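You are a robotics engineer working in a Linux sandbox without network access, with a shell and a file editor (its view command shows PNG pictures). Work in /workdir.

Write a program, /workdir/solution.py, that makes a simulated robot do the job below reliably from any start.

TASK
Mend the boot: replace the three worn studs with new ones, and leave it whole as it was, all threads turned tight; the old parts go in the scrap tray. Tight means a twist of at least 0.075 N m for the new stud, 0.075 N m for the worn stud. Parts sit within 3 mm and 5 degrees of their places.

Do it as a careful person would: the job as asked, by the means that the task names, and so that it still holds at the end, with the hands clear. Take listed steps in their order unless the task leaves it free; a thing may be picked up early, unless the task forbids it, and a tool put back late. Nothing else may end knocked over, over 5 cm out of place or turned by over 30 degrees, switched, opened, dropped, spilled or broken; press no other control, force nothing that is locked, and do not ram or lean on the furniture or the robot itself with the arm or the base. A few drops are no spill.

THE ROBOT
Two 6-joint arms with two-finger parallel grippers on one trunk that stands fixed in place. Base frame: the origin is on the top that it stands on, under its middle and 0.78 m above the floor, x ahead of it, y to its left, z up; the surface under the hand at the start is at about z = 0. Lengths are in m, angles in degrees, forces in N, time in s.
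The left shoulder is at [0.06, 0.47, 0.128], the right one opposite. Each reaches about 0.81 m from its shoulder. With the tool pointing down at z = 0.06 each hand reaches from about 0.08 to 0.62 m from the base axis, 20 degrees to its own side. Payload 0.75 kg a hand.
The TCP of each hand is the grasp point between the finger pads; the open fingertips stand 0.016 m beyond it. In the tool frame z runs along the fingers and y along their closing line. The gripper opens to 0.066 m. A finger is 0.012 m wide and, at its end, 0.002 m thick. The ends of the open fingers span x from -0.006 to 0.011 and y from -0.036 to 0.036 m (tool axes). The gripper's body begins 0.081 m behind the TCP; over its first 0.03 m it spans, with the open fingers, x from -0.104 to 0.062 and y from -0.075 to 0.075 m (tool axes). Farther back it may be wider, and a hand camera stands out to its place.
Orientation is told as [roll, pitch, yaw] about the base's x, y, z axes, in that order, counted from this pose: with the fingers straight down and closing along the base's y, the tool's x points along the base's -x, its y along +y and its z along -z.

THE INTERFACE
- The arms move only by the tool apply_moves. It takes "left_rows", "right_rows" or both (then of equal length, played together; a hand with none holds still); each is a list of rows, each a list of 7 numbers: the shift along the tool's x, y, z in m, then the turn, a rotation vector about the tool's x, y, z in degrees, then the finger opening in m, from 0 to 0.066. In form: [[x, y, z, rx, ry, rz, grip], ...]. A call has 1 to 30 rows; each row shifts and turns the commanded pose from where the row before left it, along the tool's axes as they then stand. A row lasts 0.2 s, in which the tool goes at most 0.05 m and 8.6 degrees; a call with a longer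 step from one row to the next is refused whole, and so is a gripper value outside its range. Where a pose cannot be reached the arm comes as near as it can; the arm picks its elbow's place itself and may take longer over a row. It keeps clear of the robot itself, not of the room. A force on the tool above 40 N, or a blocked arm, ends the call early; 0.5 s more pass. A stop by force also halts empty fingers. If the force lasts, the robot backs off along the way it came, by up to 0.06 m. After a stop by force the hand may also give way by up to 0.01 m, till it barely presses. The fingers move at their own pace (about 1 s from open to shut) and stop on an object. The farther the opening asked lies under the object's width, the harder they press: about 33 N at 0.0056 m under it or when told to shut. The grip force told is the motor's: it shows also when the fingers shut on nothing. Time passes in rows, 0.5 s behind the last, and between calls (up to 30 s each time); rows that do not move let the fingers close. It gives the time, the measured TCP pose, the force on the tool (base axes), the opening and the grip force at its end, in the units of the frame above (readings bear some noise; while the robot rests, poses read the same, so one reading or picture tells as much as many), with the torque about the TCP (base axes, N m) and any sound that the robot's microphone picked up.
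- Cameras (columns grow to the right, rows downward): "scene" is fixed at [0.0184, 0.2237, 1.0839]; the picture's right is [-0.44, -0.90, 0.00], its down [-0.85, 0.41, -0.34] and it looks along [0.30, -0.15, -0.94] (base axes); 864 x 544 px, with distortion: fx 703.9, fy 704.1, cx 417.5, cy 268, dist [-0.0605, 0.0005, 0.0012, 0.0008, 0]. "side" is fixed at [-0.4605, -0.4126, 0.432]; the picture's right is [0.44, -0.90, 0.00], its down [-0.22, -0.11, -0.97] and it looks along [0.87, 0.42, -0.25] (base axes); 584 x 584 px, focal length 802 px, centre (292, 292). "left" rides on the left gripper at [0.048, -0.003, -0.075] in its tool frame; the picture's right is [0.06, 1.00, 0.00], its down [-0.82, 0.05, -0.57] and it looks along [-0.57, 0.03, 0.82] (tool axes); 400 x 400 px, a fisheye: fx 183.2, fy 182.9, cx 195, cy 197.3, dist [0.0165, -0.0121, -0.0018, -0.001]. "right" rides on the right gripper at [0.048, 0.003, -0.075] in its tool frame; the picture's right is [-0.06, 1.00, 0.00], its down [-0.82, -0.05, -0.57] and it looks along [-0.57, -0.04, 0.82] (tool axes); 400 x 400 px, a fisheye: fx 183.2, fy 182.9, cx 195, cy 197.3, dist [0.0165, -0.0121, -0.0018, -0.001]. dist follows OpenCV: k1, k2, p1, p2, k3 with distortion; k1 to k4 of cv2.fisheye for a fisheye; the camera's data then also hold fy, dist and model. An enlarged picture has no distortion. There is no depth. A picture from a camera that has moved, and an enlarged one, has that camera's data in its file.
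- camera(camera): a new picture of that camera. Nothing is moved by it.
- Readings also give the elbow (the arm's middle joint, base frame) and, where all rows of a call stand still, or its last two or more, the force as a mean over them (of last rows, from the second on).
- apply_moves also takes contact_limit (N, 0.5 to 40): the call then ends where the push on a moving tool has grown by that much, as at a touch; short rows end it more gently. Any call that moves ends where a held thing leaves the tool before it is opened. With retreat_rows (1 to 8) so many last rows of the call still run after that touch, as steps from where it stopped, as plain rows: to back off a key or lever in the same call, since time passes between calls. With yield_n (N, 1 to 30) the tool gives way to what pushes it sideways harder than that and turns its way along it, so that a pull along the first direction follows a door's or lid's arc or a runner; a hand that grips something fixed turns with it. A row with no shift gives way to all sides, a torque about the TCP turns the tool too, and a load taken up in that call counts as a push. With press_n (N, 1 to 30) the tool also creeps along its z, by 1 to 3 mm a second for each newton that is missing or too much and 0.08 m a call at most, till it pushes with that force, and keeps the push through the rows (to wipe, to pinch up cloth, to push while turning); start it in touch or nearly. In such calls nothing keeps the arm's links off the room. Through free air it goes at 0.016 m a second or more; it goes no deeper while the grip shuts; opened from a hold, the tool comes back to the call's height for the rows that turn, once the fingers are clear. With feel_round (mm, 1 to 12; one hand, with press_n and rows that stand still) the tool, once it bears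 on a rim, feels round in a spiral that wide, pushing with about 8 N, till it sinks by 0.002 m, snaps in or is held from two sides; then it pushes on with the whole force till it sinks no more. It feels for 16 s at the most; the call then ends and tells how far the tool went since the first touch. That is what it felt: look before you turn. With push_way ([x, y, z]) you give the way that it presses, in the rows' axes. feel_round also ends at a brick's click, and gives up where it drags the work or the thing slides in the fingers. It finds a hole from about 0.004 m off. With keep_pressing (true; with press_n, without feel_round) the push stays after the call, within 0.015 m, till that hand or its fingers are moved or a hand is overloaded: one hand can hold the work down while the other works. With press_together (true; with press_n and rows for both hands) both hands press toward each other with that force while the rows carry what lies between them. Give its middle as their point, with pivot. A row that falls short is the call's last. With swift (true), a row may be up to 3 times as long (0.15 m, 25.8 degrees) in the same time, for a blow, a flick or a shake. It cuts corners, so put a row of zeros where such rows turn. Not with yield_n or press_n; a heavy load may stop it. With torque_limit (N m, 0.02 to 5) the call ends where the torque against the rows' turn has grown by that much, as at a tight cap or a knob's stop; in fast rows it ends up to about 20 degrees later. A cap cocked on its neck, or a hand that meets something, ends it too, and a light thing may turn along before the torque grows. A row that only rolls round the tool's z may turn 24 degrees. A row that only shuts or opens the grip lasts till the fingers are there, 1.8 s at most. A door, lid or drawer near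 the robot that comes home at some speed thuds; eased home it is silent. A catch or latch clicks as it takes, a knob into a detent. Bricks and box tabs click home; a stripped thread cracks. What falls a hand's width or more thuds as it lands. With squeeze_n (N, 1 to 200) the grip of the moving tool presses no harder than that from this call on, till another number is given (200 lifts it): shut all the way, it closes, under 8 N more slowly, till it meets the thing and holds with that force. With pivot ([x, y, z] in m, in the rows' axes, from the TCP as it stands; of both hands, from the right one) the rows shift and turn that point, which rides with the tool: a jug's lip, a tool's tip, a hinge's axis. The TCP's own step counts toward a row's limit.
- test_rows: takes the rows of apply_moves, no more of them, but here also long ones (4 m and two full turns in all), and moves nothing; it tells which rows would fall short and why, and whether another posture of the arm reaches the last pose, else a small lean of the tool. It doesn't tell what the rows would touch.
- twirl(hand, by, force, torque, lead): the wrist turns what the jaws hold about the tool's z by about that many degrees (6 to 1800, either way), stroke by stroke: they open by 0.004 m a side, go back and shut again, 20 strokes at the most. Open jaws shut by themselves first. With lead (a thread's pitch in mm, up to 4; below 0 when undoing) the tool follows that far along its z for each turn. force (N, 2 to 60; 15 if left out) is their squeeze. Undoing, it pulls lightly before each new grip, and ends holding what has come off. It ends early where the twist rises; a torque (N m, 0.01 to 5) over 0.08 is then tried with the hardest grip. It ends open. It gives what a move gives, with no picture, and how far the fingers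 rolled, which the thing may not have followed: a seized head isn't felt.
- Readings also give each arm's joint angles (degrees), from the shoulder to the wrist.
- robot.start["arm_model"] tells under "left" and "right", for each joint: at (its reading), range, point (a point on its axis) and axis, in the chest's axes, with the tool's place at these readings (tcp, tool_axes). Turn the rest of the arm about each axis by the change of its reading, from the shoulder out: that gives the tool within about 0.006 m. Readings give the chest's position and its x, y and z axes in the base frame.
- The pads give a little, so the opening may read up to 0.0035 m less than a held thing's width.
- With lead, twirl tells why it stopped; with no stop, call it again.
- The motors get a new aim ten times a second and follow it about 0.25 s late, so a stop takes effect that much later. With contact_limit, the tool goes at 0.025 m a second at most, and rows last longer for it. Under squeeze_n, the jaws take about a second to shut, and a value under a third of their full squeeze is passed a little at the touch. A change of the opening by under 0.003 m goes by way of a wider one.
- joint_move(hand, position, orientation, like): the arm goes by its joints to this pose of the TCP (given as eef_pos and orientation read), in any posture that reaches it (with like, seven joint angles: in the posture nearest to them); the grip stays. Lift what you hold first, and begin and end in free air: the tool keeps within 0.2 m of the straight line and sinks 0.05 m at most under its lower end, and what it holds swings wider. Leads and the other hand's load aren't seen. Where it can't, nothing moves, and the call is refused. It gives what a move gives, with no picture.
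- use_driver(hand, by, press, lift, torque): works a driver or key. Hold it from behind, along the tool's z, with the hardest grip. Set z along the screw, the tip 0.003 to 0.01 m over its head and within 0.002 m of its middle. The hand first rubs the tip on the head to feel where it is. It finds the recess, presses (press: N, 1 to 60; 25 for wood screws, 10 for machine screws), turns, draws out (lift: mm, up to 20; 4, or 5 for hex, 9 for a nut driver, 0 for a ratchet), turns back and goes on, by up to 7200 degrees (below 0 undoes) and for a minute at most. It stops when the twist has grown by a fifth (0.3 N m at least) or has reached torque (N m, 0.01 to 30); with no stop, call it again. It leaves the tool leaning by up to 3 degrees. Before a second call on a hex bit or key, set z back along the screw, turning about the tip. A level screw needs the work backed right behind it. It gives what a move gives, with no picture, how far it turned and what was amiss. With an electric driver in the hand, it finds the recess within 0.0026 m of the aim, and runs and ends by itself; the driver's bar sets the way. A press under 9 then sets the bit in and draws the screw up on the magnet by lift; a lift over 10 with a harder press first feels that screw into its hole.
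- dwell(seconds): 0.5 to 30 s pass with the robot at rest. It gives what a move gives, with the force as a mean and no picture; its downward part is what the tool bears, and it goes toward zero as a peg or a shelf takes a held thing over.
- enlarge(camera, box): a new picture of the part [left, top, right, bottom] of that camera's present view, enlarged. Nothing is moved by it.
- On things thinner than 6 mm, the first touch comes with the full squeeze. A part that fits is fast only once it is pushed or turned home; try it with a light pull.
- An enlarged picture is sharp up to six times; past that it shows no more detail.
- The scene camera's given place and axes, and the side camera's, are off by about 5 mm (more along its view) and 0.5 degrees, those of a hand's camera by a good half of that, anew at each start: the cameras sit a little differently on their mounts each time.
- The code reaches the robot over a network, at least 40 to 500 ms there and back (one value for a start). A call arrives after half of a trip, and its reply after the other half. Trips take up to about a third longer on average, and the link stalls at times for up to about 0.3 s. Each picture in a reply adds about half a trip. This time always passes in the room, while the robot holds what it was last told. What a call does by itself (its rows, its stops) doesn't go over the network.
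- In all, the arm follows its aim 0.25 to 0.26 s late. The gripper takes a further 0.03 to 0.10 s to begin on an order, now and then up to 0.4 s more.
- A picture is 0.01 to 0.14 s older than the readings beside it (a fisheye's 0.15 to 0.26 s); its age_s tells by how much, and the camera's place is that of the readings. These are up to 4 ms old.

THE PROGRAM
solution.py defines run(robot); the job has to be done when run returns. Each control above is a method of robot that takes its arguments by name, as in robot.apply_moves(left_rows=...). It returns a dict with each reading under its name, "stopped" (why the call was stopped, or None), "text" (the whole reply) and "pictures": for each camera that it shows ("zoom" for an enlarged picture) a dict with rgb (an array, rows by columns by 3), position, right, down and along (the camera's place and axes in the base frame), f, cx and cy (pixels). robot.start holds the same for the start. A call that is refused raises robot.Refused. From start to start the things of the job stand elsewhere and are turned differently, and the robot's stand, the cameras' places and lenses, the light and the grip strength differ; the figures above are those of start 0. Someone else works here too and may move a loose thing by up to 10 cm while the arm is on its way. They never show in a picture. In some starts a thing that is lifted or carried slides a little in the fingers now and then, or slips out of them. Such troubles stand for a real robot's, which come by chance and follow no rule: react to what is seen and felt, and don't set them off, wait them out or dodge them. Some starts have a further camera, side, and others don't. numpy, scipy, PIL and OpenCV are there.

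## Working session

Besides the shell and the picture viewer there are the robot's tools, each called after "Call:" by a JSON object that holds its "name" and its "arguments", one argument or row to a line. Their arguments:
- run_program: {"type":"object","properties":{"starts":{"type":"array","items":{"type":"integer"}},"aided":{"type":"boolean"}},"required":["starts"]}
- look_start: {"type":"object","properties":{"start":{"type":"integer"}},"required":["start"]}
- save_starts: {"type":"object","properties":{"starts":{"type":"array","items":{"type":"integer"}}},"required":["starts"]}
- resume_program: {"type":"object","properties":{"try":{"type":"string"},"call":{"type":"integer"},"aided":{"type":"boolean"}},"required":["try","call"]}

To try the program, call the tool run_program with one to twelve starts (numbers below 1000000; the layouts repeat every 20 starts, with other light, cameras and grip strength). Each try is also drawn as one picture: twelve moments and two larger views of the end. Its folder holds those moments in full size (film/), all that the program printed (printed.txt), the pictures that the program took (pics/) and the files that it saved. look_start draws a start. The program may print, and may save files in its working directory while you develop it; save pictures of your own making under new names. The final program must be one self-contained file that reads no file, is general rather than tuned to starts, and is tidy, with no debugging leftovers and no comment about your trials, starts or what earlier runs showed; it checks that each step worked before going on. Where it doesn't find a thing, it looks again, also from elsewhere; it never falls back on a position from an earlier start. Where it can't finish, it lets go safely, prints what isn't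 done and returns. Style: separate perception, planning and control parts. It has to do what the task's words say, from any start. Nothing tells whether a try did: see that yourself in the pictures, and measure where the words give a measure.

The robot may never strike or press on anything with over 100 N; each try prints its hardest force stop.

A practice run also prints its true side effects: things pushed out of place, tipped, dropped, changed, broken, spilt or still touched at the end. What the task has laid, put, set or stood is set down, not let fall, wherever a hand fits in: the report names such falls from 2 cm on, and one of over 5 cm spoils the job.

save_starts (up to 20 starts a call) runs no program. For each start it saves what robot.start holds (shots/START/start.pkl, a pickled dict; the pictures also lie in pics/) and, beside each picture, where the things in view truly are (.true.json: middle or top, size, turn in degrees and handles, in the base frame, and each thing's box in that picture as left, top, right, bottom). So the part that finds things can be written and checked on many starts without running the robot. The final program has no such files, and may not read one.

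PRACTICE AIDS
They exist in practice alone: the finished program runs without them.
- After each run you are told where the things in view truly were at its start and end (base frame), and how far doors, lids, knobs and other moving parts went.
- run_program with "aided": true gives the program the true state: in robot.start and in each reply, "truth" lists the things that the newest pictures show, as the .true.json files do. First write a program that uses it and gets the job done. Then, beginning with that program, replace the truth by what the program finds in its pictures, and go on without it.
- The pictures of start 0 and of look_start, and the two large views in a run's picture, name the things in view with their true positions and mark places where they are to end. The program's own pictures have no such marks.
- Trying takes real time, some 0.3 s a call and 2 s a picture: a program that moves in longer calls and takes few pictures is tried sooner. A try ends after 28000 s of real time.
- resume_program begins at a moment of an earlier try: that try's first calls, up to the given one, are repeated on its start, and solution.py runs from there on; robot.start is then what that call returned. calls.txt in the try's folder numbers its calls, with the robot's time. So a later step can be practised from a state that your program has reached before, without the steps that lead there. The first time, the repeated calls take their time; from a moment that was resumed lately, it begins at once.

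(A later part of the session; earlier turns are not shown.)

```bash
cd /workdir && cat src/3_*.py src/4_*.py
```

```text
# ======================================================================================
# Estimation
# ======================================================================================

SIDES = ("left", "right")
JOINTS = [0, 1, 3, 4, 5, 6]                 # the joints that move, among the seven that are read
FINGERTIPS = 0.0165                         # how far they stand beyond the TCP
THREAD = 360 * SHANK_LENGTH / PITCH         # the angle from a thread's first catch to its seat
BENCH = np.array([0.35, 0.0, 0.0])          # the middle of what both hands can reach
ROUGH_LEVELS = {True: 0.138, False: 0.025}  # heights at which seats on the boot and in the rack are first sought


def read_joints(reading, side):
    return np.array(reading[side + "_joint angles"], float)[JOINTS]


class Chain:
    """An arm as its model describes it."""

    def __init__(self, start, side):
        model, chest = start["arm_model"][side], np.array(start["chest position"])
        self.zero = np.array(model["at"])[JOINTS]
        self.points = np.array(model["point"])[JOINTS] + chest
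        self.axes = unit(np.array(model["axis"], float)[JOINTS])
        self.tool = Pose(np.array(model["tcp"]) + chest, orthonormal(model["tool_axes"]))
        _, self.shoulder, elbow, _, wrist, _ = self.points
        self.span = norm(elbow - self.shoulder) + norm(wrist - elbow)
        self.hand_length = norm(self.tool.p - wrist)
        self.roll_sign = np.sign(self.axes[5] @ self.tool.R[:, 2])

    def forward(self, joints):
        """The tool's pose, and a point and the direction of each joint's axis."""
        moved, points, axes = Pose(np.zeros(3), np.eye(3)), [], []
        for point, axis, angle in zip(self.points, self.axes, joints - self.zero):
            points.append(moved @ point)
            axes.append(moved.R @ axis)
            moved = moved @ Pose.about(point, axis * angle)
        return moved @ self.tool, np.array(points), np.array(axes)

    def inverse(self, goal, joints):
        """The joint angles near the given ones that put the tool at the goal."""
        for _ in range(30):
            tool, points, axes = self.forward(joints)
            error = np.r_[goal.p - tool.p, 0.2 * RAD * turn_vector(goal.R @ tool.R.T)]
            if norm(error) < 1e-5:
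                break
            slopes = RAD * np.vstack([np.cross(axes, tool.p - points).T, 0.2 * axes.T])
            step = np.linalg.solve(slopes.T @ slopes + 1e-9 * np.eye(6), slopes.T @ error)
            joints = joints + step * min(1, 15 / abs(step).max())
            joints[2] = max(joints[2], 15)      # the elbow is never quite straight
        return joints

    @staticmethod
    def loads(points, axes):
        """Roughly the torque of the links' weight about each joint."""
        masses = np.array([(points[1] + points[2]) / 2, (points[2] + points[4]) / 2, points[5]])
        return np.array([7.5 * (np.cross(masses[first:] - point, -UP) @ axis).sum()
                         for point, axis, first in zip(points, axes, (0, 0, 1, 2, 2, 2))])


@dataclass(eq=False)
class Place:
    """A seat on the boot or in the rack. Its kind is what stands there: new, worn, socket or None."""
    kind: str
    on_boot: bool
    yaw: float
    slots: np.ndarray
    slack: float = 0.0          # the angle by which its stud is undone
    begun: bool = False         # work on it has begun and is not finished

    @property
    def rise(self):
        return UP * PITCH * MM * np.clip(self.slack, 0, THREAD) / 360 * (self.kind in CAPS)

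    @property
    def mark(self):
        return mark_of(self.kind) + self.rise

    @property
    def on_boss(self):
        return self.on_boot and self.rise[2] < MM


@dataclass
class Bearing:
    mark: np.ndarray
    ray: np.ndarray             # in the camera's axes
    spread: float
    distance: float = None


@dataclass
class Look:
    side: str                   # a hand, or None for the scene camera
    joints: np.ndarray
    read: Pose
    own: np.ndarray             # slots of the error that this look has to itself
    board: np.ndarray           # slots of the board's shift at its time
    bearings: dict = field(default_factory=dict)


class Survey:
    """One least-squares estimate of where the seats are and of how arms and cameras misread their poses.

    An arm's readings err by an offset and a bending under load in each joint, and its camera sits
    askew on its mount. The board may be nudged whenever a hand has worked on it.
    """

    def __init__(self, start):
        self.value, self.prior, self.spread = np.zeros(0), np.zeros(0), np.zeros(0)
        self.covariance = np.zeros((0, 0))
        self.looks, self.fixes, self.last_look = [], [], {}
        self.chains = {side: Chain(start, side) for side in SIDES}
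        self.mounts = {side: read_tool(start, side).inverse() @ View(start["pictures"][side]).pose for side in SIDES}
        self.offsets = {side: self.unknown(0, [1, 1.5, 1.5, 2.5, 2.5, 3.5]) for side in SIDES}
        self.bending = {side: self.unknown(0, [0.01, 0.25, 0.3, 0.6, 0.6, 0.01]) for side in SIDES}
        self.askew = {side: self.unknown(0, [0.003] * 3 + [0.35] * 3) for side in SIDES}
        self.scene = self.unknown(0, [0.006] * 3 + [0.5] * 3)
        self.size_bias = self.unknown(0, [0.004])
        self.levels = {}
        self.board = self.unknown(0, [1e-5, 1e-5, 1e-3])

    def unknown(self, prior, spread):
        """Add unknowns and give their slots."""
        count, prior = len(spread), np.broadcast_to(prior, len(spread))
        self.value, self.prior = np.r_[self.value, prior], np.r_[self.prior, prior]
        self.spread = np.r_[self.spread, spread]
        self.covariance = np.pad(self.covariance, (0, count))
        self.covariance[-count:, -count:] = np.diag(np.square(spread))
        return np.arange(len(self.value) - count, len(self.value))

    # ---- The seats

    def add_place(self, kind, on_boot, yaw, seat):
        if on_boot not in self.levels:
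            self.levels[on_boot] = self.unknown(seat[2], [0.012])
        xy = (self.board_pose(self.board).inverse() @ seat)[:2]
        return Place(kind, on_boot, yaw, np.r_[self.unknown(xy, [0.05, 0.05]), self.levels[on_boot]])

    def board_was_touched(self):
        self.board = self.unknown(self.value[self.board], [0.0012, 0.0012, 0.3])

    def board_was_moved(self, motion):
        pose = motion @ self.board_pose(self.board)
        self.board = self.unknown([*(pose @ BENCH - BENCH)[:2], turn_vector(pose.R)[2]], [0.02, 0.02, 5])

    def board_pose(self, board):
        x, y, angle = self.value[board]
        return Pose.about(BENCH, angle * UP).shifted([x, y, 0])

    def height(self, on_boot):
        return self.value[self.levels[on_boot][0]] if on_boot in self.levels else ROUGH_LEVELS[on_boot]

    def seat(self, place, board=None):
        return self.board_pose(self.board if board is None else board) @ self.value[place.slots]

    def stud_pose(self, place):
        return Pose(self.seat(place) + place.rise, turn(place.yaw * UP))

    # ---- The arms and cameras

    def misreading(self, side, joints):
        """The motion that takes the read pose of a tool to its true one, with the joints' axes and loads."""
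        _, points, axes = self.chains[side].forward(joints)
        loads = Chain.loads(points, axes)
        errors = self.value[self.offsets[side]] + self.value[self.bending[side]] * loads
        motion = Pose(np.zeros(3), np.eye(3))
        for point, axis, error in zip(points, axes, errors):
            motion = motion @ Pose.about(point, axis * error)
        return motion, points, axes, loads

    def correction(self, side, joints):
        """The misreading, with what the hand's last look showed beyond it."""
        motion = self.misreading(side, joints)[0]
        if side not in self.last_look:
            return motion
        look = self.last_look[side]
        own = self.value[look.own]
        return Pose.about(look.read @ self.mounts[side].p, own[3:]).shifted(own[:3]) @ motion

    def mount(self, side):
        """The pose of a hand's camera in its tool's frame."""
        askew = self.value[self.askew[side]]
        return Pose(self.mounts[side].p + askew[:3], turn(askew[3:]) @ self.mounts[side].R)

    def hand_look(self, side, reading):
        own = self.unknown(0, [0.0003] * 3 + [0.15] * 3)
        self.looks.append(Look(side, read_joints(reading, side), read_tool(reading, side), own, self.board))
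        self.last_look[side] = self.looks[-1]
        return self.looks[-1]

    def scene_look(self, picture):
        self.looks.append(Look(None, None, View(picture).pose, self.scene, self.board))
        return self.looks[-1]

    def camera(self, look):
        """The true pose of a look's camera, and how its place and turn depend on the unknowns."""
        slopes = np.zeros((6, len(self.value)))
        slopes[:, look.own] = np.diag([1, 1, 1, RAD, RAD, RAD])
        pose = look.read
        if look.side:
            motion, points, axes, loads = self.misreading(look.side, look.joints)
            mount = self.mount(look.side)
            pose = motion @ look.read @ mount
            by_joint = RAD * np.vstack([np.cross(axes, look.read @ mount.p - points).T, axes.T])
            slopes[:, self.offsets[look.side]] = by_joint
            slopes[:, self.bending[look.side]] = by_joint * loads
            slopes[:3, self.askew[look.side][:3]] = look.read.R
            slopes[3:, self.askew[look.side][3:]] = look.read.R * RAD
        own = self.value[look.own]
        return Pose(pose.p + own[:3], turn(own[3:]) @ pose.R), slopes

    def sight_line(self, look, camera, place, mark):
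        """Direction and distance of a place's mark from the camera, and the slopes of both (log distance)."""
        pose, by_camera = camera
        seat = self.seat(place, look.board)
        distance, ray = norm(seat + mark - pose.p), unit(seat + mark - pose.p)
        apart = -by_camera[:3]
        board = self.board_pose(look.board)
        apart[:, place.slots] += board.R
        apart[:, look.board] += np.column_stack([*np.eye(3)[:2], RAD * np.cross(UP, seat - board @ BENCH)])
        return ray, distance, apart / distance + skew(ray) @ by_camera[3:], ray @ apart / distance

    def fix_mount(self, side, point, ray):
        """Note that a hand's camera sees this point of the tool in this direction (tool frame)."""
        mount, slots = self.mount(side), self.askew[side]
        distance, expected = norm(point - mount.p), unit(point - mount.p)
        across = across_of(expected)
        slopes = np.hstack([-across / distance, across @ skew(expected) * RAD])
        spread = 0.00015 / distance
        self.fixes.append((slots, slopes / spread, (across @ ray + slopes @ self.value[slots]) / spread))

    def solve(self):
        for _ in range(3):
            rows, gaps = [np.diag(1 / self.spread)], [(self.prior - self.value) / self.spread]
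            for slots, slopes, target in self.fixes:
                rows.append(np.zeros((len(slopes), len(self.value))))
                rows[-1][:, slots] = slopes
                gaps.append(target - slopes @ self.value[slots])
            trusted = sum(map(len, gaps))
            for look in filter(lambda look: look.bearings, self.looks):
                camera = self.camera(look)
                for place, seen in look.bearings.items():
                    ray, distance, by_ray, by_distance = self.sight_line(look, camera, place, seen.mark)
                    across = across_of(camera[0].R @ seen.ray)
                    rows.append(across @ by_ray / seen.spread)
                    gaps.append(-across @ ray / seen.spread)
                    if seen.distance:
                        by_distance[self.size_bias] += 1
                        rows.append(by_distance[None] / 0.007)
                        gaps.append((np.log(seen.distance / distance) - self.value[self.size_bias]) / 0.007)
            A, b = np.vstack(rows) * self.spread, np.concatenate(gaps)
            weight = np.ones(len(b))
            for _ in range(5):          # bearings that fit badly count less and less
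                normal = (A * weight[:, None]).T @ A
                step = np.linalg.solve(normal, A.T @ (weight * b))
                weight[trusted:] = 1 / (1 + ((b - A @ step)[trusted:] / 2.5) ** 2)
            self.value = self.value + step * self.spread
        self.covariance = np.linalg.inv(normal) * np.outer(self.spread, self.spread)


def across_of(direction):
    first = unit(np.cross(direction, np.eye(3)[abs(direction).argmin()]))
    return np.array([first, np.cross(direction, first)])


def board_motion(old, new):
    """The smallest level motion that takes the most old points onto new ones."""
    def cost(motion):
        moved = motion @ old
        return np.minimum(norm(moved[:, None] - new).min(1), 0.015).sum() + 0.02 * norm(moved - old).mean()
    motions = [Pose(np.zeros(3), np.eye(3))]
    for (a, b), (c, d) in itertools.product(itertools.combinations(old, 2), itertools.permutations(new, 2)):
        if abs(norm(b - a) - norm(d - c)) < 0.012 and np.dot(b - a, d - c) > 0:
            motions.append(Pose.about((a + b) / 2, turn_between(b - a, d - c)).shifted((c + d - a - b) / 2))
    return min(motions, key=cost)


def consistent_choice(options, covariance):
    """From (index, score, offset, spread) options pick at most one per index, such that all agree.

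    The covariance is that of the offsets, two numbers per index.
    """
    best = (0, [])
    for seed in options:
        mean, cov, chosen, total, left = np.zeros(len(covariance)), covariance, [], 0, [seed]
        while left:
            gains = []
            for index, score, offset, spread in left:
                k = slice(2 * index, 2 * index + 2)
                weight = np.linalg.inv(cov[k, k] + spread ** 2 * np.eye(2))
                gains.append((40 * (score - 0.14) - (offset - mean[k]) @ weight @ (offset - mean[k]) / 2, k, weight))
            pick = max(range(len(left)), key=lambda n: gains[n][0])
            gain, k, weight = gains[pick]
            if chosen and gain < 0:
                break
            chosen.append(left[pick])
            total += gain
            mean = mean + cov[:, k] @ weight @ (left[pick][2] - mean[k])
            cov = cov - cov[:, k] @ weight @ cov[k]
            left = [option for option in options if all(option[0] != other[0] for other in chosen)]
        best = max(best, (total, chosen), key=lambda entry: entry[0])
    return best[1]


# ======================================================================================
# Planning
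# ======================================================================================

# A hand is placed by its pinch (the point on its axis between the ends of the pads), the way
# it points, and its twist (its roll from the arm's own plane; a rising twist tightens).
PINCH = 0.015                   # the pinch, from the TCP
PINCH_HEIGHT = 0.005            # where it takes a stud on the boot, above the stud's seat
PICK_HEIGHT = 0.0035            # the same for a stud in the rack
HOVER = 0.07                    # height above the boot's seats at which a hand looks and travels
TWIST_LIMIT = 155
TWISTS = np.arange(-150, 151, 30.0)
FLATS_TURN = 30                 # the pads lie flat on a stud this far round from its outline's yaw
ELBOW_MARGIN = 0.020            # the wrist stays so far inside the arm's span
# Blocks that stand out of the gripper, as x, y and z ranges in the tool frame.
GRIPPER_BLOCKS = [((-0.018, 0.018), (-0.075, 0.075), (-0.097, -0.070)),
                  ((0.0, 0.062), (-0.008, 0.008), (-0.100, -0.070)),
                  ((-0.104, -0.060), (-0.022, 0.022), (-0.135, -0.095)),
                  ((-0.020, 0.020), (-0.035, 0.035), (-0.070, -0.020))]
GRIPPER_POINTS = np.array([point for block in GRIPPER_BLOCKS for point in
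                           itertools.product(*(np.linspace(*span, 3) for span in block))])


def pinch_of(pose):
    return pose.p + PINCH * pose.R[:, 2]


def lean_of(pose):
    return norm(turn_between(-UP, pose.R[:, 2]))


class Reach:
    """The poses that one arm can take."""

    def __init__(self, chain):
        self.chain = chain

    def outward(self, point):
        return unit(level(point - self.chain.shoulder, 0))

    def heading(self, point):
        out = self.outward(point)
        return np.arctan2(out[1], out[0]) / RAD

    def twist_of(self, pose):
        upright = turn(turn_between(pose.R[:, 2], -UP)) @ pose.R
        return wrap(self.heading(pinch_of(pose)) - np.arctan2(-upright[0, 1], upright[1, 1]) / RAD)

    def stretch(self, point, R):
        """The pose with its pinch at the point and these axes, leaned outward as far as the reach needs."""
        sideways = np.cross(self.outward(point), UP)
        for lean in np.arange(0, 60, 0.5):
            axes = turn(sideways * lean) @ R
            wrist = point - axes[:, 2] * (self.chain.hand_length + PINCH)
            if norm(wrist - self.chain.shoulder) < self.chain.span - ELBOW_MARGIN:
                break
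        return Pose(point - PINCH * axes[:, 2], axes)

    def axes(self, point, twist, pointing=-UP):
        return turn(turn_between(-UP, pointing)) @ turn((self.heading(point) - twist) * UP) @ POINT_DOWN

    def stance(self, point, twist=0.0, pointing=-UP):
        return self.stretch(point, self.axes(point, twist, pointing))

    def leg(self, start, goal, step=0.025):
        """Poses along the straight way from start to goal, each within reach."""
        a, b = pinch_of(start), pinch_of(goal)
        first, last = self.twist_of(start), self.twist_of(goal)
        count = int(max(1, np.ceil(norm(b - a) / step), np.ceil(abs(last - first) / 30)))
        return [self.stance(a + (b - a) * t, first + (last - first) * t,
                            unit(start.R[:, 2] * (1 - t) + goal.R[:, 2] * t))
                for t in np.arange(1, count) / count] + [goal]

    def above(self, pose, z):
        return self.stretch(level(pinch_of(pose), z), pose.R)

    def raised(self, pose, height):
        return self.above(pose, pinch_of(pose)[2] + height)


@dataclass
class Boot:
    """The room that the boot takes up."""
    sole: Blob
    top: float

    def clearance(self, pose):
        points = pose @ GRIPPER_POINTS
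        return np.maximum(-self.sole.depth_of(points) - 0.005, points[:, 2] - self.top).min()

    def hides(self, eye, point):
        return point[2] < self.top - 0.05 and self.sole.depth_of(meet_level(eye, point - eye, self.top))[0] > -0.02


def crowding(boot, pose):
    """A cost that grows as the gripper comes near the boot."""
    return (max(0.0, 0.016 - boot.clearance(pose)) / 0.004) ** 2


def in_clear_view(tool, mount, point, opening, holding):
    """Whether a hand's camera sees a stud at the point past its own fingers, and steeply enough."""
    ray = tool.inverse() @ point - mount.p
    if norm(ray) > 0.33 or unit(tool.R @ ray)[2] > -0.45 or unit(ray) @ mount.R[:, 2] < 0.5:
        return False
    share = (FINGERTIPS - mount.p[2]) / ray[2]
    x, y, _ = mount.p + share * ray
    radius = HEX_RADIUS * MM * share
    return x - radius > 0.008 - 0.2 * max(0, abs(y) - opening / 2) or (not holding and abs(y) + radius < opening / 2)


def work_lean(reach, seat):
    return lean_of(reach.stance(seat + PINCH_HEIGHT * UP))


def effort(reach, seat):
    """A cost of working at a seat with this arm."""
    return work_lean(reach, seat) + 20 * norm(seat - reach.chain.shoulder)


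def plan_pick(reach, boot, stud, socket):
    """(cost, pose) to take a spare stud such that it will stand upright when the hand leans at the socket."""
    tilt = turn([0, work_lean(reach, socket) / np.cos((180 - TWIST_LIMIT) * RAD), 0])
    point = stud.p + PICK_HEIGHT * UP
    options = []
    for yaw in FLATS_TURN + np.arange(0, 360, 60):
        wanted = stud.R @ turn(yaw * UP) @ POINT_DOWN @ tilt
        pose = reach.stretch(point, wanted)
        if abs(reach.twist_of(pose)) <= TWIST_LIMIT:
            askew = abs(np.arcsin(pose.R[2, 1]) / RAD)        # the pads should be level across
            options.append((askew + 0.5 * norm(turn_vector(pose.R @ wanted.T)) + crowding(boot, pose), pose))
    return min(options, key=lambda option: option[0])


def plan_entry(reach, held, seat):
    """The pose that holds a stud (held: its pose in the tool frame) upright with its seat at the point."""
    straighten = turn(turn_between(-held.R[:, 2], UP))
    options = []
    for twist in np.arange(-TWIST_LIMIT, 31, 15.0):
        wanted = reach.axes(seat, twist) @ straighten
        R = reach.stretch(seat + wanted @ (PINCH * UP - held.p), wanted).R
        options.append((norm(turn_vector(R @ wanted.T)) + twist / 70, Pose(seat - R @ held.p, R)))
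    return min(options, key=lambda option: option[0])[1]


def plan_drop(reach, boot, point):
    """(cost, pose) with the pinch at a point in the tray."""
    toward = unit(level(boot.sole.middle - point, 0))
    poses = [reach.stance(point, twist, unit(slope * toward - UP))
             for twist in TWISTS for slope in (0, 0.2)]
    return min(((lean_of(pose) + 20 * abs(pose.R[2, 1]) + crowding(boot, pose)
                 - 10 * min(boot.clearance(pose), 0.05), pose) for pose in poses), key=lambda option: option[0])
```

```bash
cd /workdir && cat src/5_*.py src/6_*.py
```

```text
# ======================================================================================
# Control
# ======================================================================================

WIDE, ASIDE, AJAR, SHUT = 0.066, 0.033, 0.025, 0.0          # finger openings; at ASIDE they pass round a stud
ON_CAP, ON_FLATS, ON_CORNERS = 0.0145, 0.0168, 0.0193       # the widest openings read on these parts of a stud
FIRM, HARDEST = 20, 200                     # squeeze in N
STROKE_END = 150                            # the wrist rolls between these readings, either way
ELBOW, ROLL, EVERY_JOINT = np.arange(6) == 2, np.arange(6) == 5, np.ones(6, bool)
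FRICTION_BAND = np.array([0.2, 0.85, 0.25, 0.2, 0.25, 0])   # how far each joint trails its command
LEFT_ALONE = np.array([0.3, np.inf, 0, 0, 0, 0])            # errors of a joint that the others make up for
TOUCH = 3.5                                 # the force in N that tells a touch from friction
FLEX = 0.0006                               # how far the arm gives, unread, at a light touch


@dataclass
class Load:
    """A stud that a hand carries."""
    kind: str
    pose: Pose          # in the tool's frame
    source: Place


class Hand:
    """Moves one hand to true poses, by way of the survey's correction of its readings.

    The joints stick, the shoulder most of all. So each move leads them by their friction and ends
    with the command drawn back onto them, and fine moves are left to the elbow and the wrist.
    """

    def __init__(self, robot, side, survey):
        self.robot, self.side, self.survey = robot, side, survey
        self.chain = survey.chains[side]
        self.reach = Reach(self.chain)
        self.reading = robot.start
        self.opening, self.holding, self.load = WIDE, False, None
        self.aim = self.joints              # the joint angles that the command stands for
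        self.headroom = 0.0                 # how much higher than the pictures say the fingers must go

    # ---- Readings

    @property
    def joints(self):
        return read_joints(self.reading, self.side)

    @property
    def pose(self):
        return self.survey.correction(self.side, self.joints) @ read_tool(self.reading, self.side)

    @property
    def pinch(self):
        return pinch_of(self.pose)

    @property
    def twist(self):
        return self.reach.twist_of(self.pose)

    @property
    def wrist(self):
        """The wrist's roll; it rises when tightening."""
        return self.chain.roll_sign * self.joints[5]

    @property
    def width(self):
        return self.reading[self.side + "_grip_width"]

    @property
    def on_flats(self):
        """Whether both pads lie on a stud's flats; a leaning hand reads them wider."""
        return self.width < ON_FLATS + 0.007 * abs(self.pose.R[2, 1])

    @property
    def lift(self):
        """The upward force on the tool, less the elbow's friction, which shows along the line to the wrist."""
        force = np.array(self.reading.get(self.side + "_mean force", self.reading[self.side + "_contact_force"]))
        spoke = self.chain.forward(self.joints)[1][4] - self.chain.shoulder
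        return force[2] - spoke[2] * (force[:2] @ spoke[:2]) / (spoke[:2] @ spoke[:2])

    @property
    def torque(self):
        """The torque with which the wrist tightens."""
        return -np.dot(self.reading[self.side + "_ft_torque"], read_tool(self.reading, self.side).R[:, 2])

    # ---- Rows

    def row(self, shift=(0, 0, 0), vector=(0, 0, 0)):
        return [float(v) for v in (*shift, *vector, self.opening)]

    def rows_between(self, joints, target, pace=0.03):
        motion = self.chain.forward(joints)[0].inverse() @ self.chain.forward(target)[0]
        vector = turn_vector(motion.R)
        count = int(max(1, np.ceil(norm(motion.p) / pace), np.ceil(norm(vector) / 8)))
        return [self.row(turn(vector * k / count).T @ motion.p / count, vector / count) for k in range(count)]

    def send(self, rows, **options):
        """Play the rows; gives whether a torque limit stopped them."""
        for first in range(0, len(rows), 30):
            self.reading = self.robot.apply_moves(**{self.side + "_rows": rows[first:first + 30]}, **options)
            if self.reading["stopped"]:
                break
        self.aim = np.where(ROLL, self.joints, self.aim)
        was_holding, self.holding = self.holding, self.opening == SHUT and self.width > 0.004
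        log_call(self, len(rows), options)  #DEV
        if was_holding and self.opening == SHUT and not self.holding:
            self.load = None
            raise Trouble("a stud slipped out of the fingers")
        if self.reading["stopped"] and "torque_limit" not in options:
            self.aim = self.joints
            raise Trouble(f"the {self.side} hand met something")
        return bool(self.reading["stopped"])

    def follow(self, path, pace, moving=EVERY_JOINT, free=EVERY_JOINT, rest=0):
        """Take the moving joints through these angles. Where the free ones come to rest corrects the aim."""
        rows, last, command, lead = [], self.joints, self.aim, np.zeros(6)
        for joints in path:
            lead = np.where(moving & (abs(joints - last) > 0.05), np.sign(joints - last) * FRICTION_BAND, lead)
            last = np.where(moving, joints, self.aim)
            rows += self.rows_between(command, last + lead, pace)
            command = last + lead
        self.aim = last
        self.send(rows + [self.row()] * 2 + self.rows_between(command, last) + [self.row()] * rest)
        self.aim = self.aim + 0.7 * (self.joints - self.aim) * (free & (lead != 0))
        log("aim", np.round(self.joints - last, 2).tolist(), np.sign(lead).astype(int))  #DEV

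    # ---- Long moves

    def go(self, goal, pace=0.03):
        offset = self.chain.forward(self.joints)[0].p - read_tool(self.reading, self.side).p
        path, joints = [], self.joints
        for pose in self.reach.leg(self.pose, goal):
            for _ in range(2):
                read = self.survey.correction(self.side, joints).inverse() @ pose
                joints = self.chain.inverse(read.shifted(offset), joints)
            path.append(joints)
        self.follow(path, pace)

    def rise(self, z):
        if self.pinch[2] < z - 0.012:
            self.go(self.reach.above(self.pose, z), 0.015)

    def travel(self, goal, z):
        """Go straight up to the height z, roll there, and go over to the goal."""
        self.rise(z)
        angle = self.reach.twist_of(goal) - self.twist
        if abs(angle) > 8:
            self.roll(angle)
        self.go(goal)

    # ---- Fine moves

    def fine_step(self, shift, vector=(0, 0, 0)):
        """The change of the joints that shifts the pinch so far, and turns the tool as well as it can."""
        tool, points, axes = self.chain.forward(self.joints)
        slopes, gap = np.vstack([RAD * np.cross(axes, pinch_of(tool) - points).T, axes.T]), np.r_[shift, vector]
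        used = abs(np.linalg.solve(slopes, gap)) >= LEFT_ALONE
        weights, step = np.array([1e4] * 3 + [1] * 3), np.zeros(6)
        step[used] = np.linalg.lstsq(slopes[:, used] * weights[:, None], gap * weights, rcond=None)[0]
        return step

    def nudge(self, shift, vector=(0, 0, 0)):
        step = self.fine_step(shift, vector)
        self.follow([self.joints + step], 0.005, abs(step) > 0.08)

    def settle(self, goal, across, along, tries=7):
        """Bring the pinch to that of the goal, within these bounds; gives how far off it stays."""
        for attempt in range(tries + 1):
            error, vector = pinch_of(goal) - self.pinch, turn_vector(goal.R @ self.pose.R.T)
            there = norm(error[:2]) < across and abs(error[2]) < along and abs(vector @ goal.R[:, 2]) < 2
            if there or attempt == tries:
                log("settle", attempt, error / MM, norm(vector))  #DEV
                return norm(error)
            self.nudge(error * [1, 1, abs(error[2]) > 0.6 * along], vector)

    def touch_down(self, point, most, step=0.0012):
        """Lower the pinch along the plumb line through the point till the hand bears; gives whether it does."""
        joints, start, per_step = self.joints, self.pinch[2], self.fine_step(-step * UP)
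        for count in range(1, int((most + 0.005) / step)):
            change = self.fine_step(level(point - self.pinch, -step / 2))
            target = np.where(ELBOW, joints + count * per_step, self.joints + change)
            self.follow([target], 0.005, ELBOW | (abs(change) > 0.15), ~ELBOW, rest=2)
            lag = count * step - (start - self.pinch[2])
            log("lag", lag / MM, self.lift)  #DEV
            if lag > 0.008 or (lag > 0.0005 and self.lift > TOUCH):
                return True
        return False

    def comes_away(self):
        """Pull lightly on the held stud: does it rise, or is it in its thread?"""
        self.shut(HARDEST)
        joints, start = self.joints, self.pinch[2]
        for pull in (0.004, 0.0055, 0.007):
            self.follow([joints + self.fine_step(pull * UP)], 0.003, ELBOW, ~ELBOW, rest=2)
            log("pull", (self.pinch[2] - start) / MM, self.lift)  #DEV
            if self.pinch[2] - start > 0.0016:
                return True
        self.follow([joints], 0.005, ELBOW, ~ELBOW)
        return False

    # ---- Fingers and wrist

    def open(self, opening):
        if opening != self.opening:
            self.opening = opening
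            self.send([self.row()])

    def shut(self, squeeze):
        self.opening = SHUT
        self.send([self.row()], squeeze_n=squeeze)

    def roll(self, angle, rate=23, rest=0, **options):
        """Gives how far the wrist rolled, and whether a torque limit stopped it."""
        before, count = self.wrist, int(max(1, np.ceil(abs(angle) / rate)))
        stopped = self.send([self.row(vector=(0, 0, angle / count))] * count + [self.row()] * rest, **options)
        return self.wrist - before, stopped

    def grip(self, goal, squeeze):
        """Shut the fingers on a stud's six-sided part; if they find its boss or its cap, try higher or lower."""
        for tries_left in range(4, -1, -1):
            self.open(ASIDE)
            pose = goal.shifted(self.headroom * UP)
            if norm(pinch_of(pose) - self.pinch) > 0.007 or norm(turn_between(pose.R[:, 2], self.pose.R[:, 2])) > 2.5:
                self.go(pose, 0.008)
            if self.settle(pose, 0.0013, 0.0016) > 0.004:
                continue
            self.shut(squeeze)
            height = self.pinch[2] - pinch_of(goal)[2]
            log("gripped", (height - self.headroom) / MM, self.width / MM)  #DEV
            if not ON_CAP < self.width < ON_CORNERS:
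                self.headroom = height + (0.0025 if self.width > ON_CAP else -0.003)
                log("headroom", self.headroom / MM, self.width / MM)  #DEV
            elif height < self.headroom + 0.0025 or not tries_left:
                return
        raise Trouble("the fingers did not find a stud's flats")

    def regrip(self, direction, point):
        """Let go of a stud, roll back by whole flats for a stroke in that direction, and take it at the point."""
        angle = -direction * 60 * ((STROKE_END + 8 + direction * self.wrist) // 60)
        twist = self.twist + angle
        self.open(ASIDE)
        self.roll(angle)
        self.grip(self.reach.stance(point, twist), FIRM)

    def tighten(self, torque):
        """Twist a seated stud home in small steps. Gives the angle, and whether the torque was reached."""
        self.shut(HARDEST)
        start, width, last = self.wrist, self.width, 0
        while self.wrist - start < 24 and self.wrist < 168 and self.width < width + 0.001:
            self.roll(2, rest=2)
            if min(last, self.torque) > torque:
                return self.wrist - start, True
            last = self.torque
        return self.wrist - start, False


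# ======================================================================================
# Looking: takes the pictures and feeds the survey
# ======================================================================================

SOLE_BELOW_SEATS, RIM_ABOVE_RACK, FLOOR_BELOW_RACK = 0.008, 0.005, 0.010


class Eyes:
    def __init__(self, robot, survey):
        self.robot, self.survey = robot, survey
        self.places, self.calibrated, self.things = [], set(), {}

    def picture(self, camera):
        return self.robot.camera(camera=camera)["pictures"][camera]

    def enlarged(self, camera, view, points, margin):
        return View(self.robot.enlarge(camera=camera, box=view.box(points, margin))["pictures"]["zoom"], view.pose)

    def those(self, kind, on_boot):
        return [place for place in self.places if place.kind == kind and place.on_boot == on_boot]

    # ---- The bench as a whole

    def plane(self, name):
        if name == "sole":
            return self.survey.height(True) - SOLE_BELOW_SEATS
        return self.survey.height(False) + RIM_ABOVE_RACK

    def find(self, name, look, view, near):
        blob = find_thing(view, name, level(near, self.plane(name)))
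        if blob:
            self.things[name] = (blob, look, view.pose)
        return blob

    def outline(self, name):
        """A thing's outline, where it lies by what is known now of the camera that saw it."""
        if name not in self.things:
            raise Trouble(f"the {name} was not found")
        blob, look, old = self.things[name]
        new = self.survey.camera(look)[0]
        return Blob(*(meet_level(new.p, (points - old.p) @ old.R @ new.R.T, self.plane(name))
                      for points in (blob.outline, blob.corners)))

    @property
    def boot(self):
        return Boot(self.outline("sole"), self.survey.height(True) + height_of("new"))

    def map_bench(self, hand=None):
        """Find the sole, the rack, the tray and the studs, by the scene camera or by a hand's.

        Gives the places at which a stud was seen.
        """
        survey, camera = self.survey, hand.side if hand else "scene"
        picture = self.picture(camera)
        look = survey.hand_look(hand.side, hand.reading) if hand else survey.scene_look(picture)
        view = View(picture, survey.camera(look)[0])
        sole = self.find("sole", look, view, BENCH)
        rack, _ = (self.find(name, look, view, sole.middle if sole else BENCH) for name in ("rack", "tray"))
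        for blob, kinds, on_boot in ((sole, ("new", "worn"), True), (rack, ("new",), False)):
            if blob:
                close_up = self.enlarged(camera, view, blob.outline, 0.015)
                self.enter_studs(look, view, scan(close_up, blob, kinds, on_boot), on_boot)
                for place in self.places:
                    if place.on_boot and on_boot and place.begun:
                        place.kind = kind_at(close_up, survey.seat(place), place.rise) or place.kind
                    elif not (place.on_boot or on_boot or hand or place in look.bearings):
                        place.kind = None
        survey.solve()
        log_map(self)  #DEV
        return list(look.bearings)

    def enter_studs(self, look, view, fits, on_boot):
        """Match the studs of an overview to the known places, which may have moved, and add the others."""
        if not fits:
            return
        survey, eye = self.survey, view.pose.p
        z = survey.height(on_boot) if on_boot in survey.levels else np.median([fit.pose.p[2] for fit in fits])
        seats = np.array([meet_level(eye, fit.mark - eye, z + mark_of(fit.kind)[2]) - mark_of(fit.kind) for fit in fits])
        known = [place for place in self.places if place.on_boot == on_boot]
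        if known and on_boot:
            motion = board_motion(np.array([survey.seat(place) for place in known]), seats)
            survey.board_was_moved(motion)
            look.board = survey.board
            for place in self.places:
                place.yaw += turn_vector(motion.R)[2]
        for fit, seat in zip(fits, seats):
            place = min(known, key=lambda place: norm(survey.seat(place) - seat), default=None)
            if not place or norm(survey.seat(place) - seat) > 0.016:
                place = survey.add_place(fit.kind, on_boot, fit.yaw, seat)
                self.places.append(place)
            if not on_boot:
                place.kind = fit.kind
            if place.kind == fit.kind:
                place.yaw = fit.yaw
                look.bearings[place] = Bearing(place.mark, unit(view.pose.inverse() @ fit.mark),
                                               0.0022 if look.side else 0.0005)

    # ---- With a hand's camera

    def sees(self, hand, tool, point):
        """Whether a hand's camera would see a point, were the tool at that pose."""
        mount = self.survey.mount(hand.side)
        return in_clear_view(tool, mount, point, hand.width if hand.load else WIDE, bool(hand.load)) \
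            and not self.boot.hides(tool @ mount.p, point)

    def visible(self, hand, tool):
        return [place for place in self.places if place.kind and self.sees(hand, tool, self.survey.seat(place) + place.mark)]

    def look(self, hand, target, close_ups):
        """Measure the places that a hand sees, so many of them in close-ups; gives those it found."""
        survey = self.survey
        look = survey.hand_look(hand.side, hand.reading)
        view = View(self.picture(hand.side), survey.camera(look)[0])
        expected = self.visible(hand, hand.pose)
        for place, guess in self.recognise(look, view, expected):
            fit = locate(view, guess, place.kind, place.on_boss, 3)
            if fit.score > 0.27:
                look.bearings[place] = Bearing(place.mark, unit(view.pose.inverse() @ fit.mark), 0.0022)
        if 2 * len(look.bearings) < len(expected):
            log_look(self, hand, look)  #DEV
            look.bearings.clear()
            raise Trouble("the studs are not where they were")
        survey.solve()
        view.pose = survey.camera(look)[0]
        for place in spread_out(look.bearings, target)[:close_ups]:
            close_up = self.enlarged(hand.side, view, survey.seat(place) + place.mark, 0.022)
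            fit = locate(close_up, survey.stud_pose(place), place.kind, place.on_boss, 3)
            log("close-up", self.places.index(place), place.kind, fit.score, looks_worn(close_up, fit), wrap(fit.yaw - place.yaw, 60))  #DEV
            if fit.score > 0.45:
                seen = view.pose.inverse() @ fit.mark
                look.bearings[place] = Bearing(place.mark, unit(seen), 0.0006, norm(seen))
                place.yaw = fit.yaw
        survey.solve()
        log_look(self, hand, look)  #DEV
        return list(look.bearings)

    def recognise(self, look, view, places):
        """Match what a picture shows to these places, as far as the uncertainty of the survey allows."""
        if not places:
            return []
        survey, camera = self.survey, self.survey.camera(look)
        lines = [survey.sight_line(look, camera, place, place.mark) for place in places]
        slopes = np.vstack([across_of(ray) @ by_ray for ray, _, by_ray, _ in lines])
        covariance = slopes @ survey.covariance @ slopes.T
        options = []
        for index, (place, (ray, distance, _, _)) in enumerate(zip(places, lines)):
            spread = np.sqrt(np.diag(covariance)[2 * index:2 * index + 2].max())
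            window = np.clip(3.5 * spread * distance / MM, 7, 55)
            options += [(index, score, across_of(ray) @ seen, 0.0012 / distance) for score, seen in
                        candidates(view, survey.stud_pose(place), place.kind, place.on_boss, window)]
        matches = []
        for index, _, offset, _ in consistent_choice(options, covariance):
            ray, distance, _, _ = lines[index]
            shift = distance * (offset @ across_of(ray) + (np.sqrt(1 - offset @ offset) - 1) * ray)
            matches.append((places[index], survey.stud_pose(places[index]).shifted(shift)))
        return matches

    def tool_view(self, hand, points, margin):
        """A close-up of points that are given in the tool's frame, posed in that frame."""
        view = View(self.robot.start["pictures"][hand.side], self.survey.mount(hand.side))
        return self.enlarged(hand.side, view, points, margin)

    def calibrate(self, hand):
        """Measure how a hand's camera sits, from where it sees the open fingers."""
        seen = []
        for sign in (-1, 1):
            view = self.tool_view(hand, np.array([0.002, sign * hand.width / 2, 0.010]), 0.024)
            seen.append(locate_finger(view, hand.width, sign))
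            log("finger", seen[-1][2], (seen[-1][1] - unit(seen[-1][0] - view.pose.p)) * norm(seen[-1][0] - view.pose.p) / MM)  #DEV
        if all(score > 0.5 for _, _, score in seen):
            for point, ray, _ in seen:
                self.survey.fix_mount(hand.side, point, ray)
            self.calibrated.add(hand.side)
            self.survey.solve()

    def check_load(self, hand):
        """Measure how the carried stud sits between the fingers."""
        guess, kind = hand.load.pose, hand.load.kind
        fit = locate(self.tool_view(hand, guess @ mark_of(kind), 0.024), guess, kind, False, 5, tilt_spread=2)
        log("held", fit.score, fit.pose.p / MM, turn_between(-UP, fit.pose.R[:, 2]), "guess", guess.p / MM, turn_between(-UP, guess.R[:, 2]))  #DEV
        if fit.score > 0.3:
            hand.load.pose = fit.pose

    def deepen_load(self, hand, depth):
        """Take the carried stud to sit so much farther out along the tool, on the line on which it is seen."""
        ray = hand.load.pose @ mark_of(hand.load.kind) - self.survey.mount(hand.side).p
        hand.load.pose = hand.load.pose.shifted(ray * depth / ray[2])

    def view_from(self, hand):
        return View(self.picture(hand.side), hand.pose @ self.survey.mount(hand.side))

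    def tray_spots(self, hand):
        view = self.view_from(hand)
        tray = find_thing(view, "tray", self.outline("tray").middle)
        log("tray", self.outline("tray").middle / MM, tray and tray.middle / MM)  #DEV
        return free_spots(view, tray) if tray else []

    def over_tray(self, hand):
        """Whether what lies close under a hand is the tray's floor."""
        floor = TopView(self.view_from(hand), level(hand.pinch, self.survey.height(False) - FLOOR_BELOW_RACK), 0.024)
        log("over tray", floor.mask("yellow").mean())  #DEV
        return floor.mask("yellow").mean() > 0.25


def spread_out(bearings, first):
    """The places in an order that starts with the given one and keeps their bearings far apart."""
    order = [first] if first in bearings else []
    while len(order) < len(bearings):
        order.append(max((place for place in bearings if place not in order), key=lambda place: (
            (place.kind != "socket") * min([norm(bearings[place].ray - bearings[other].ray) for other in order]
                                           or [bearings[place].ray[2]]))))
    return order
```

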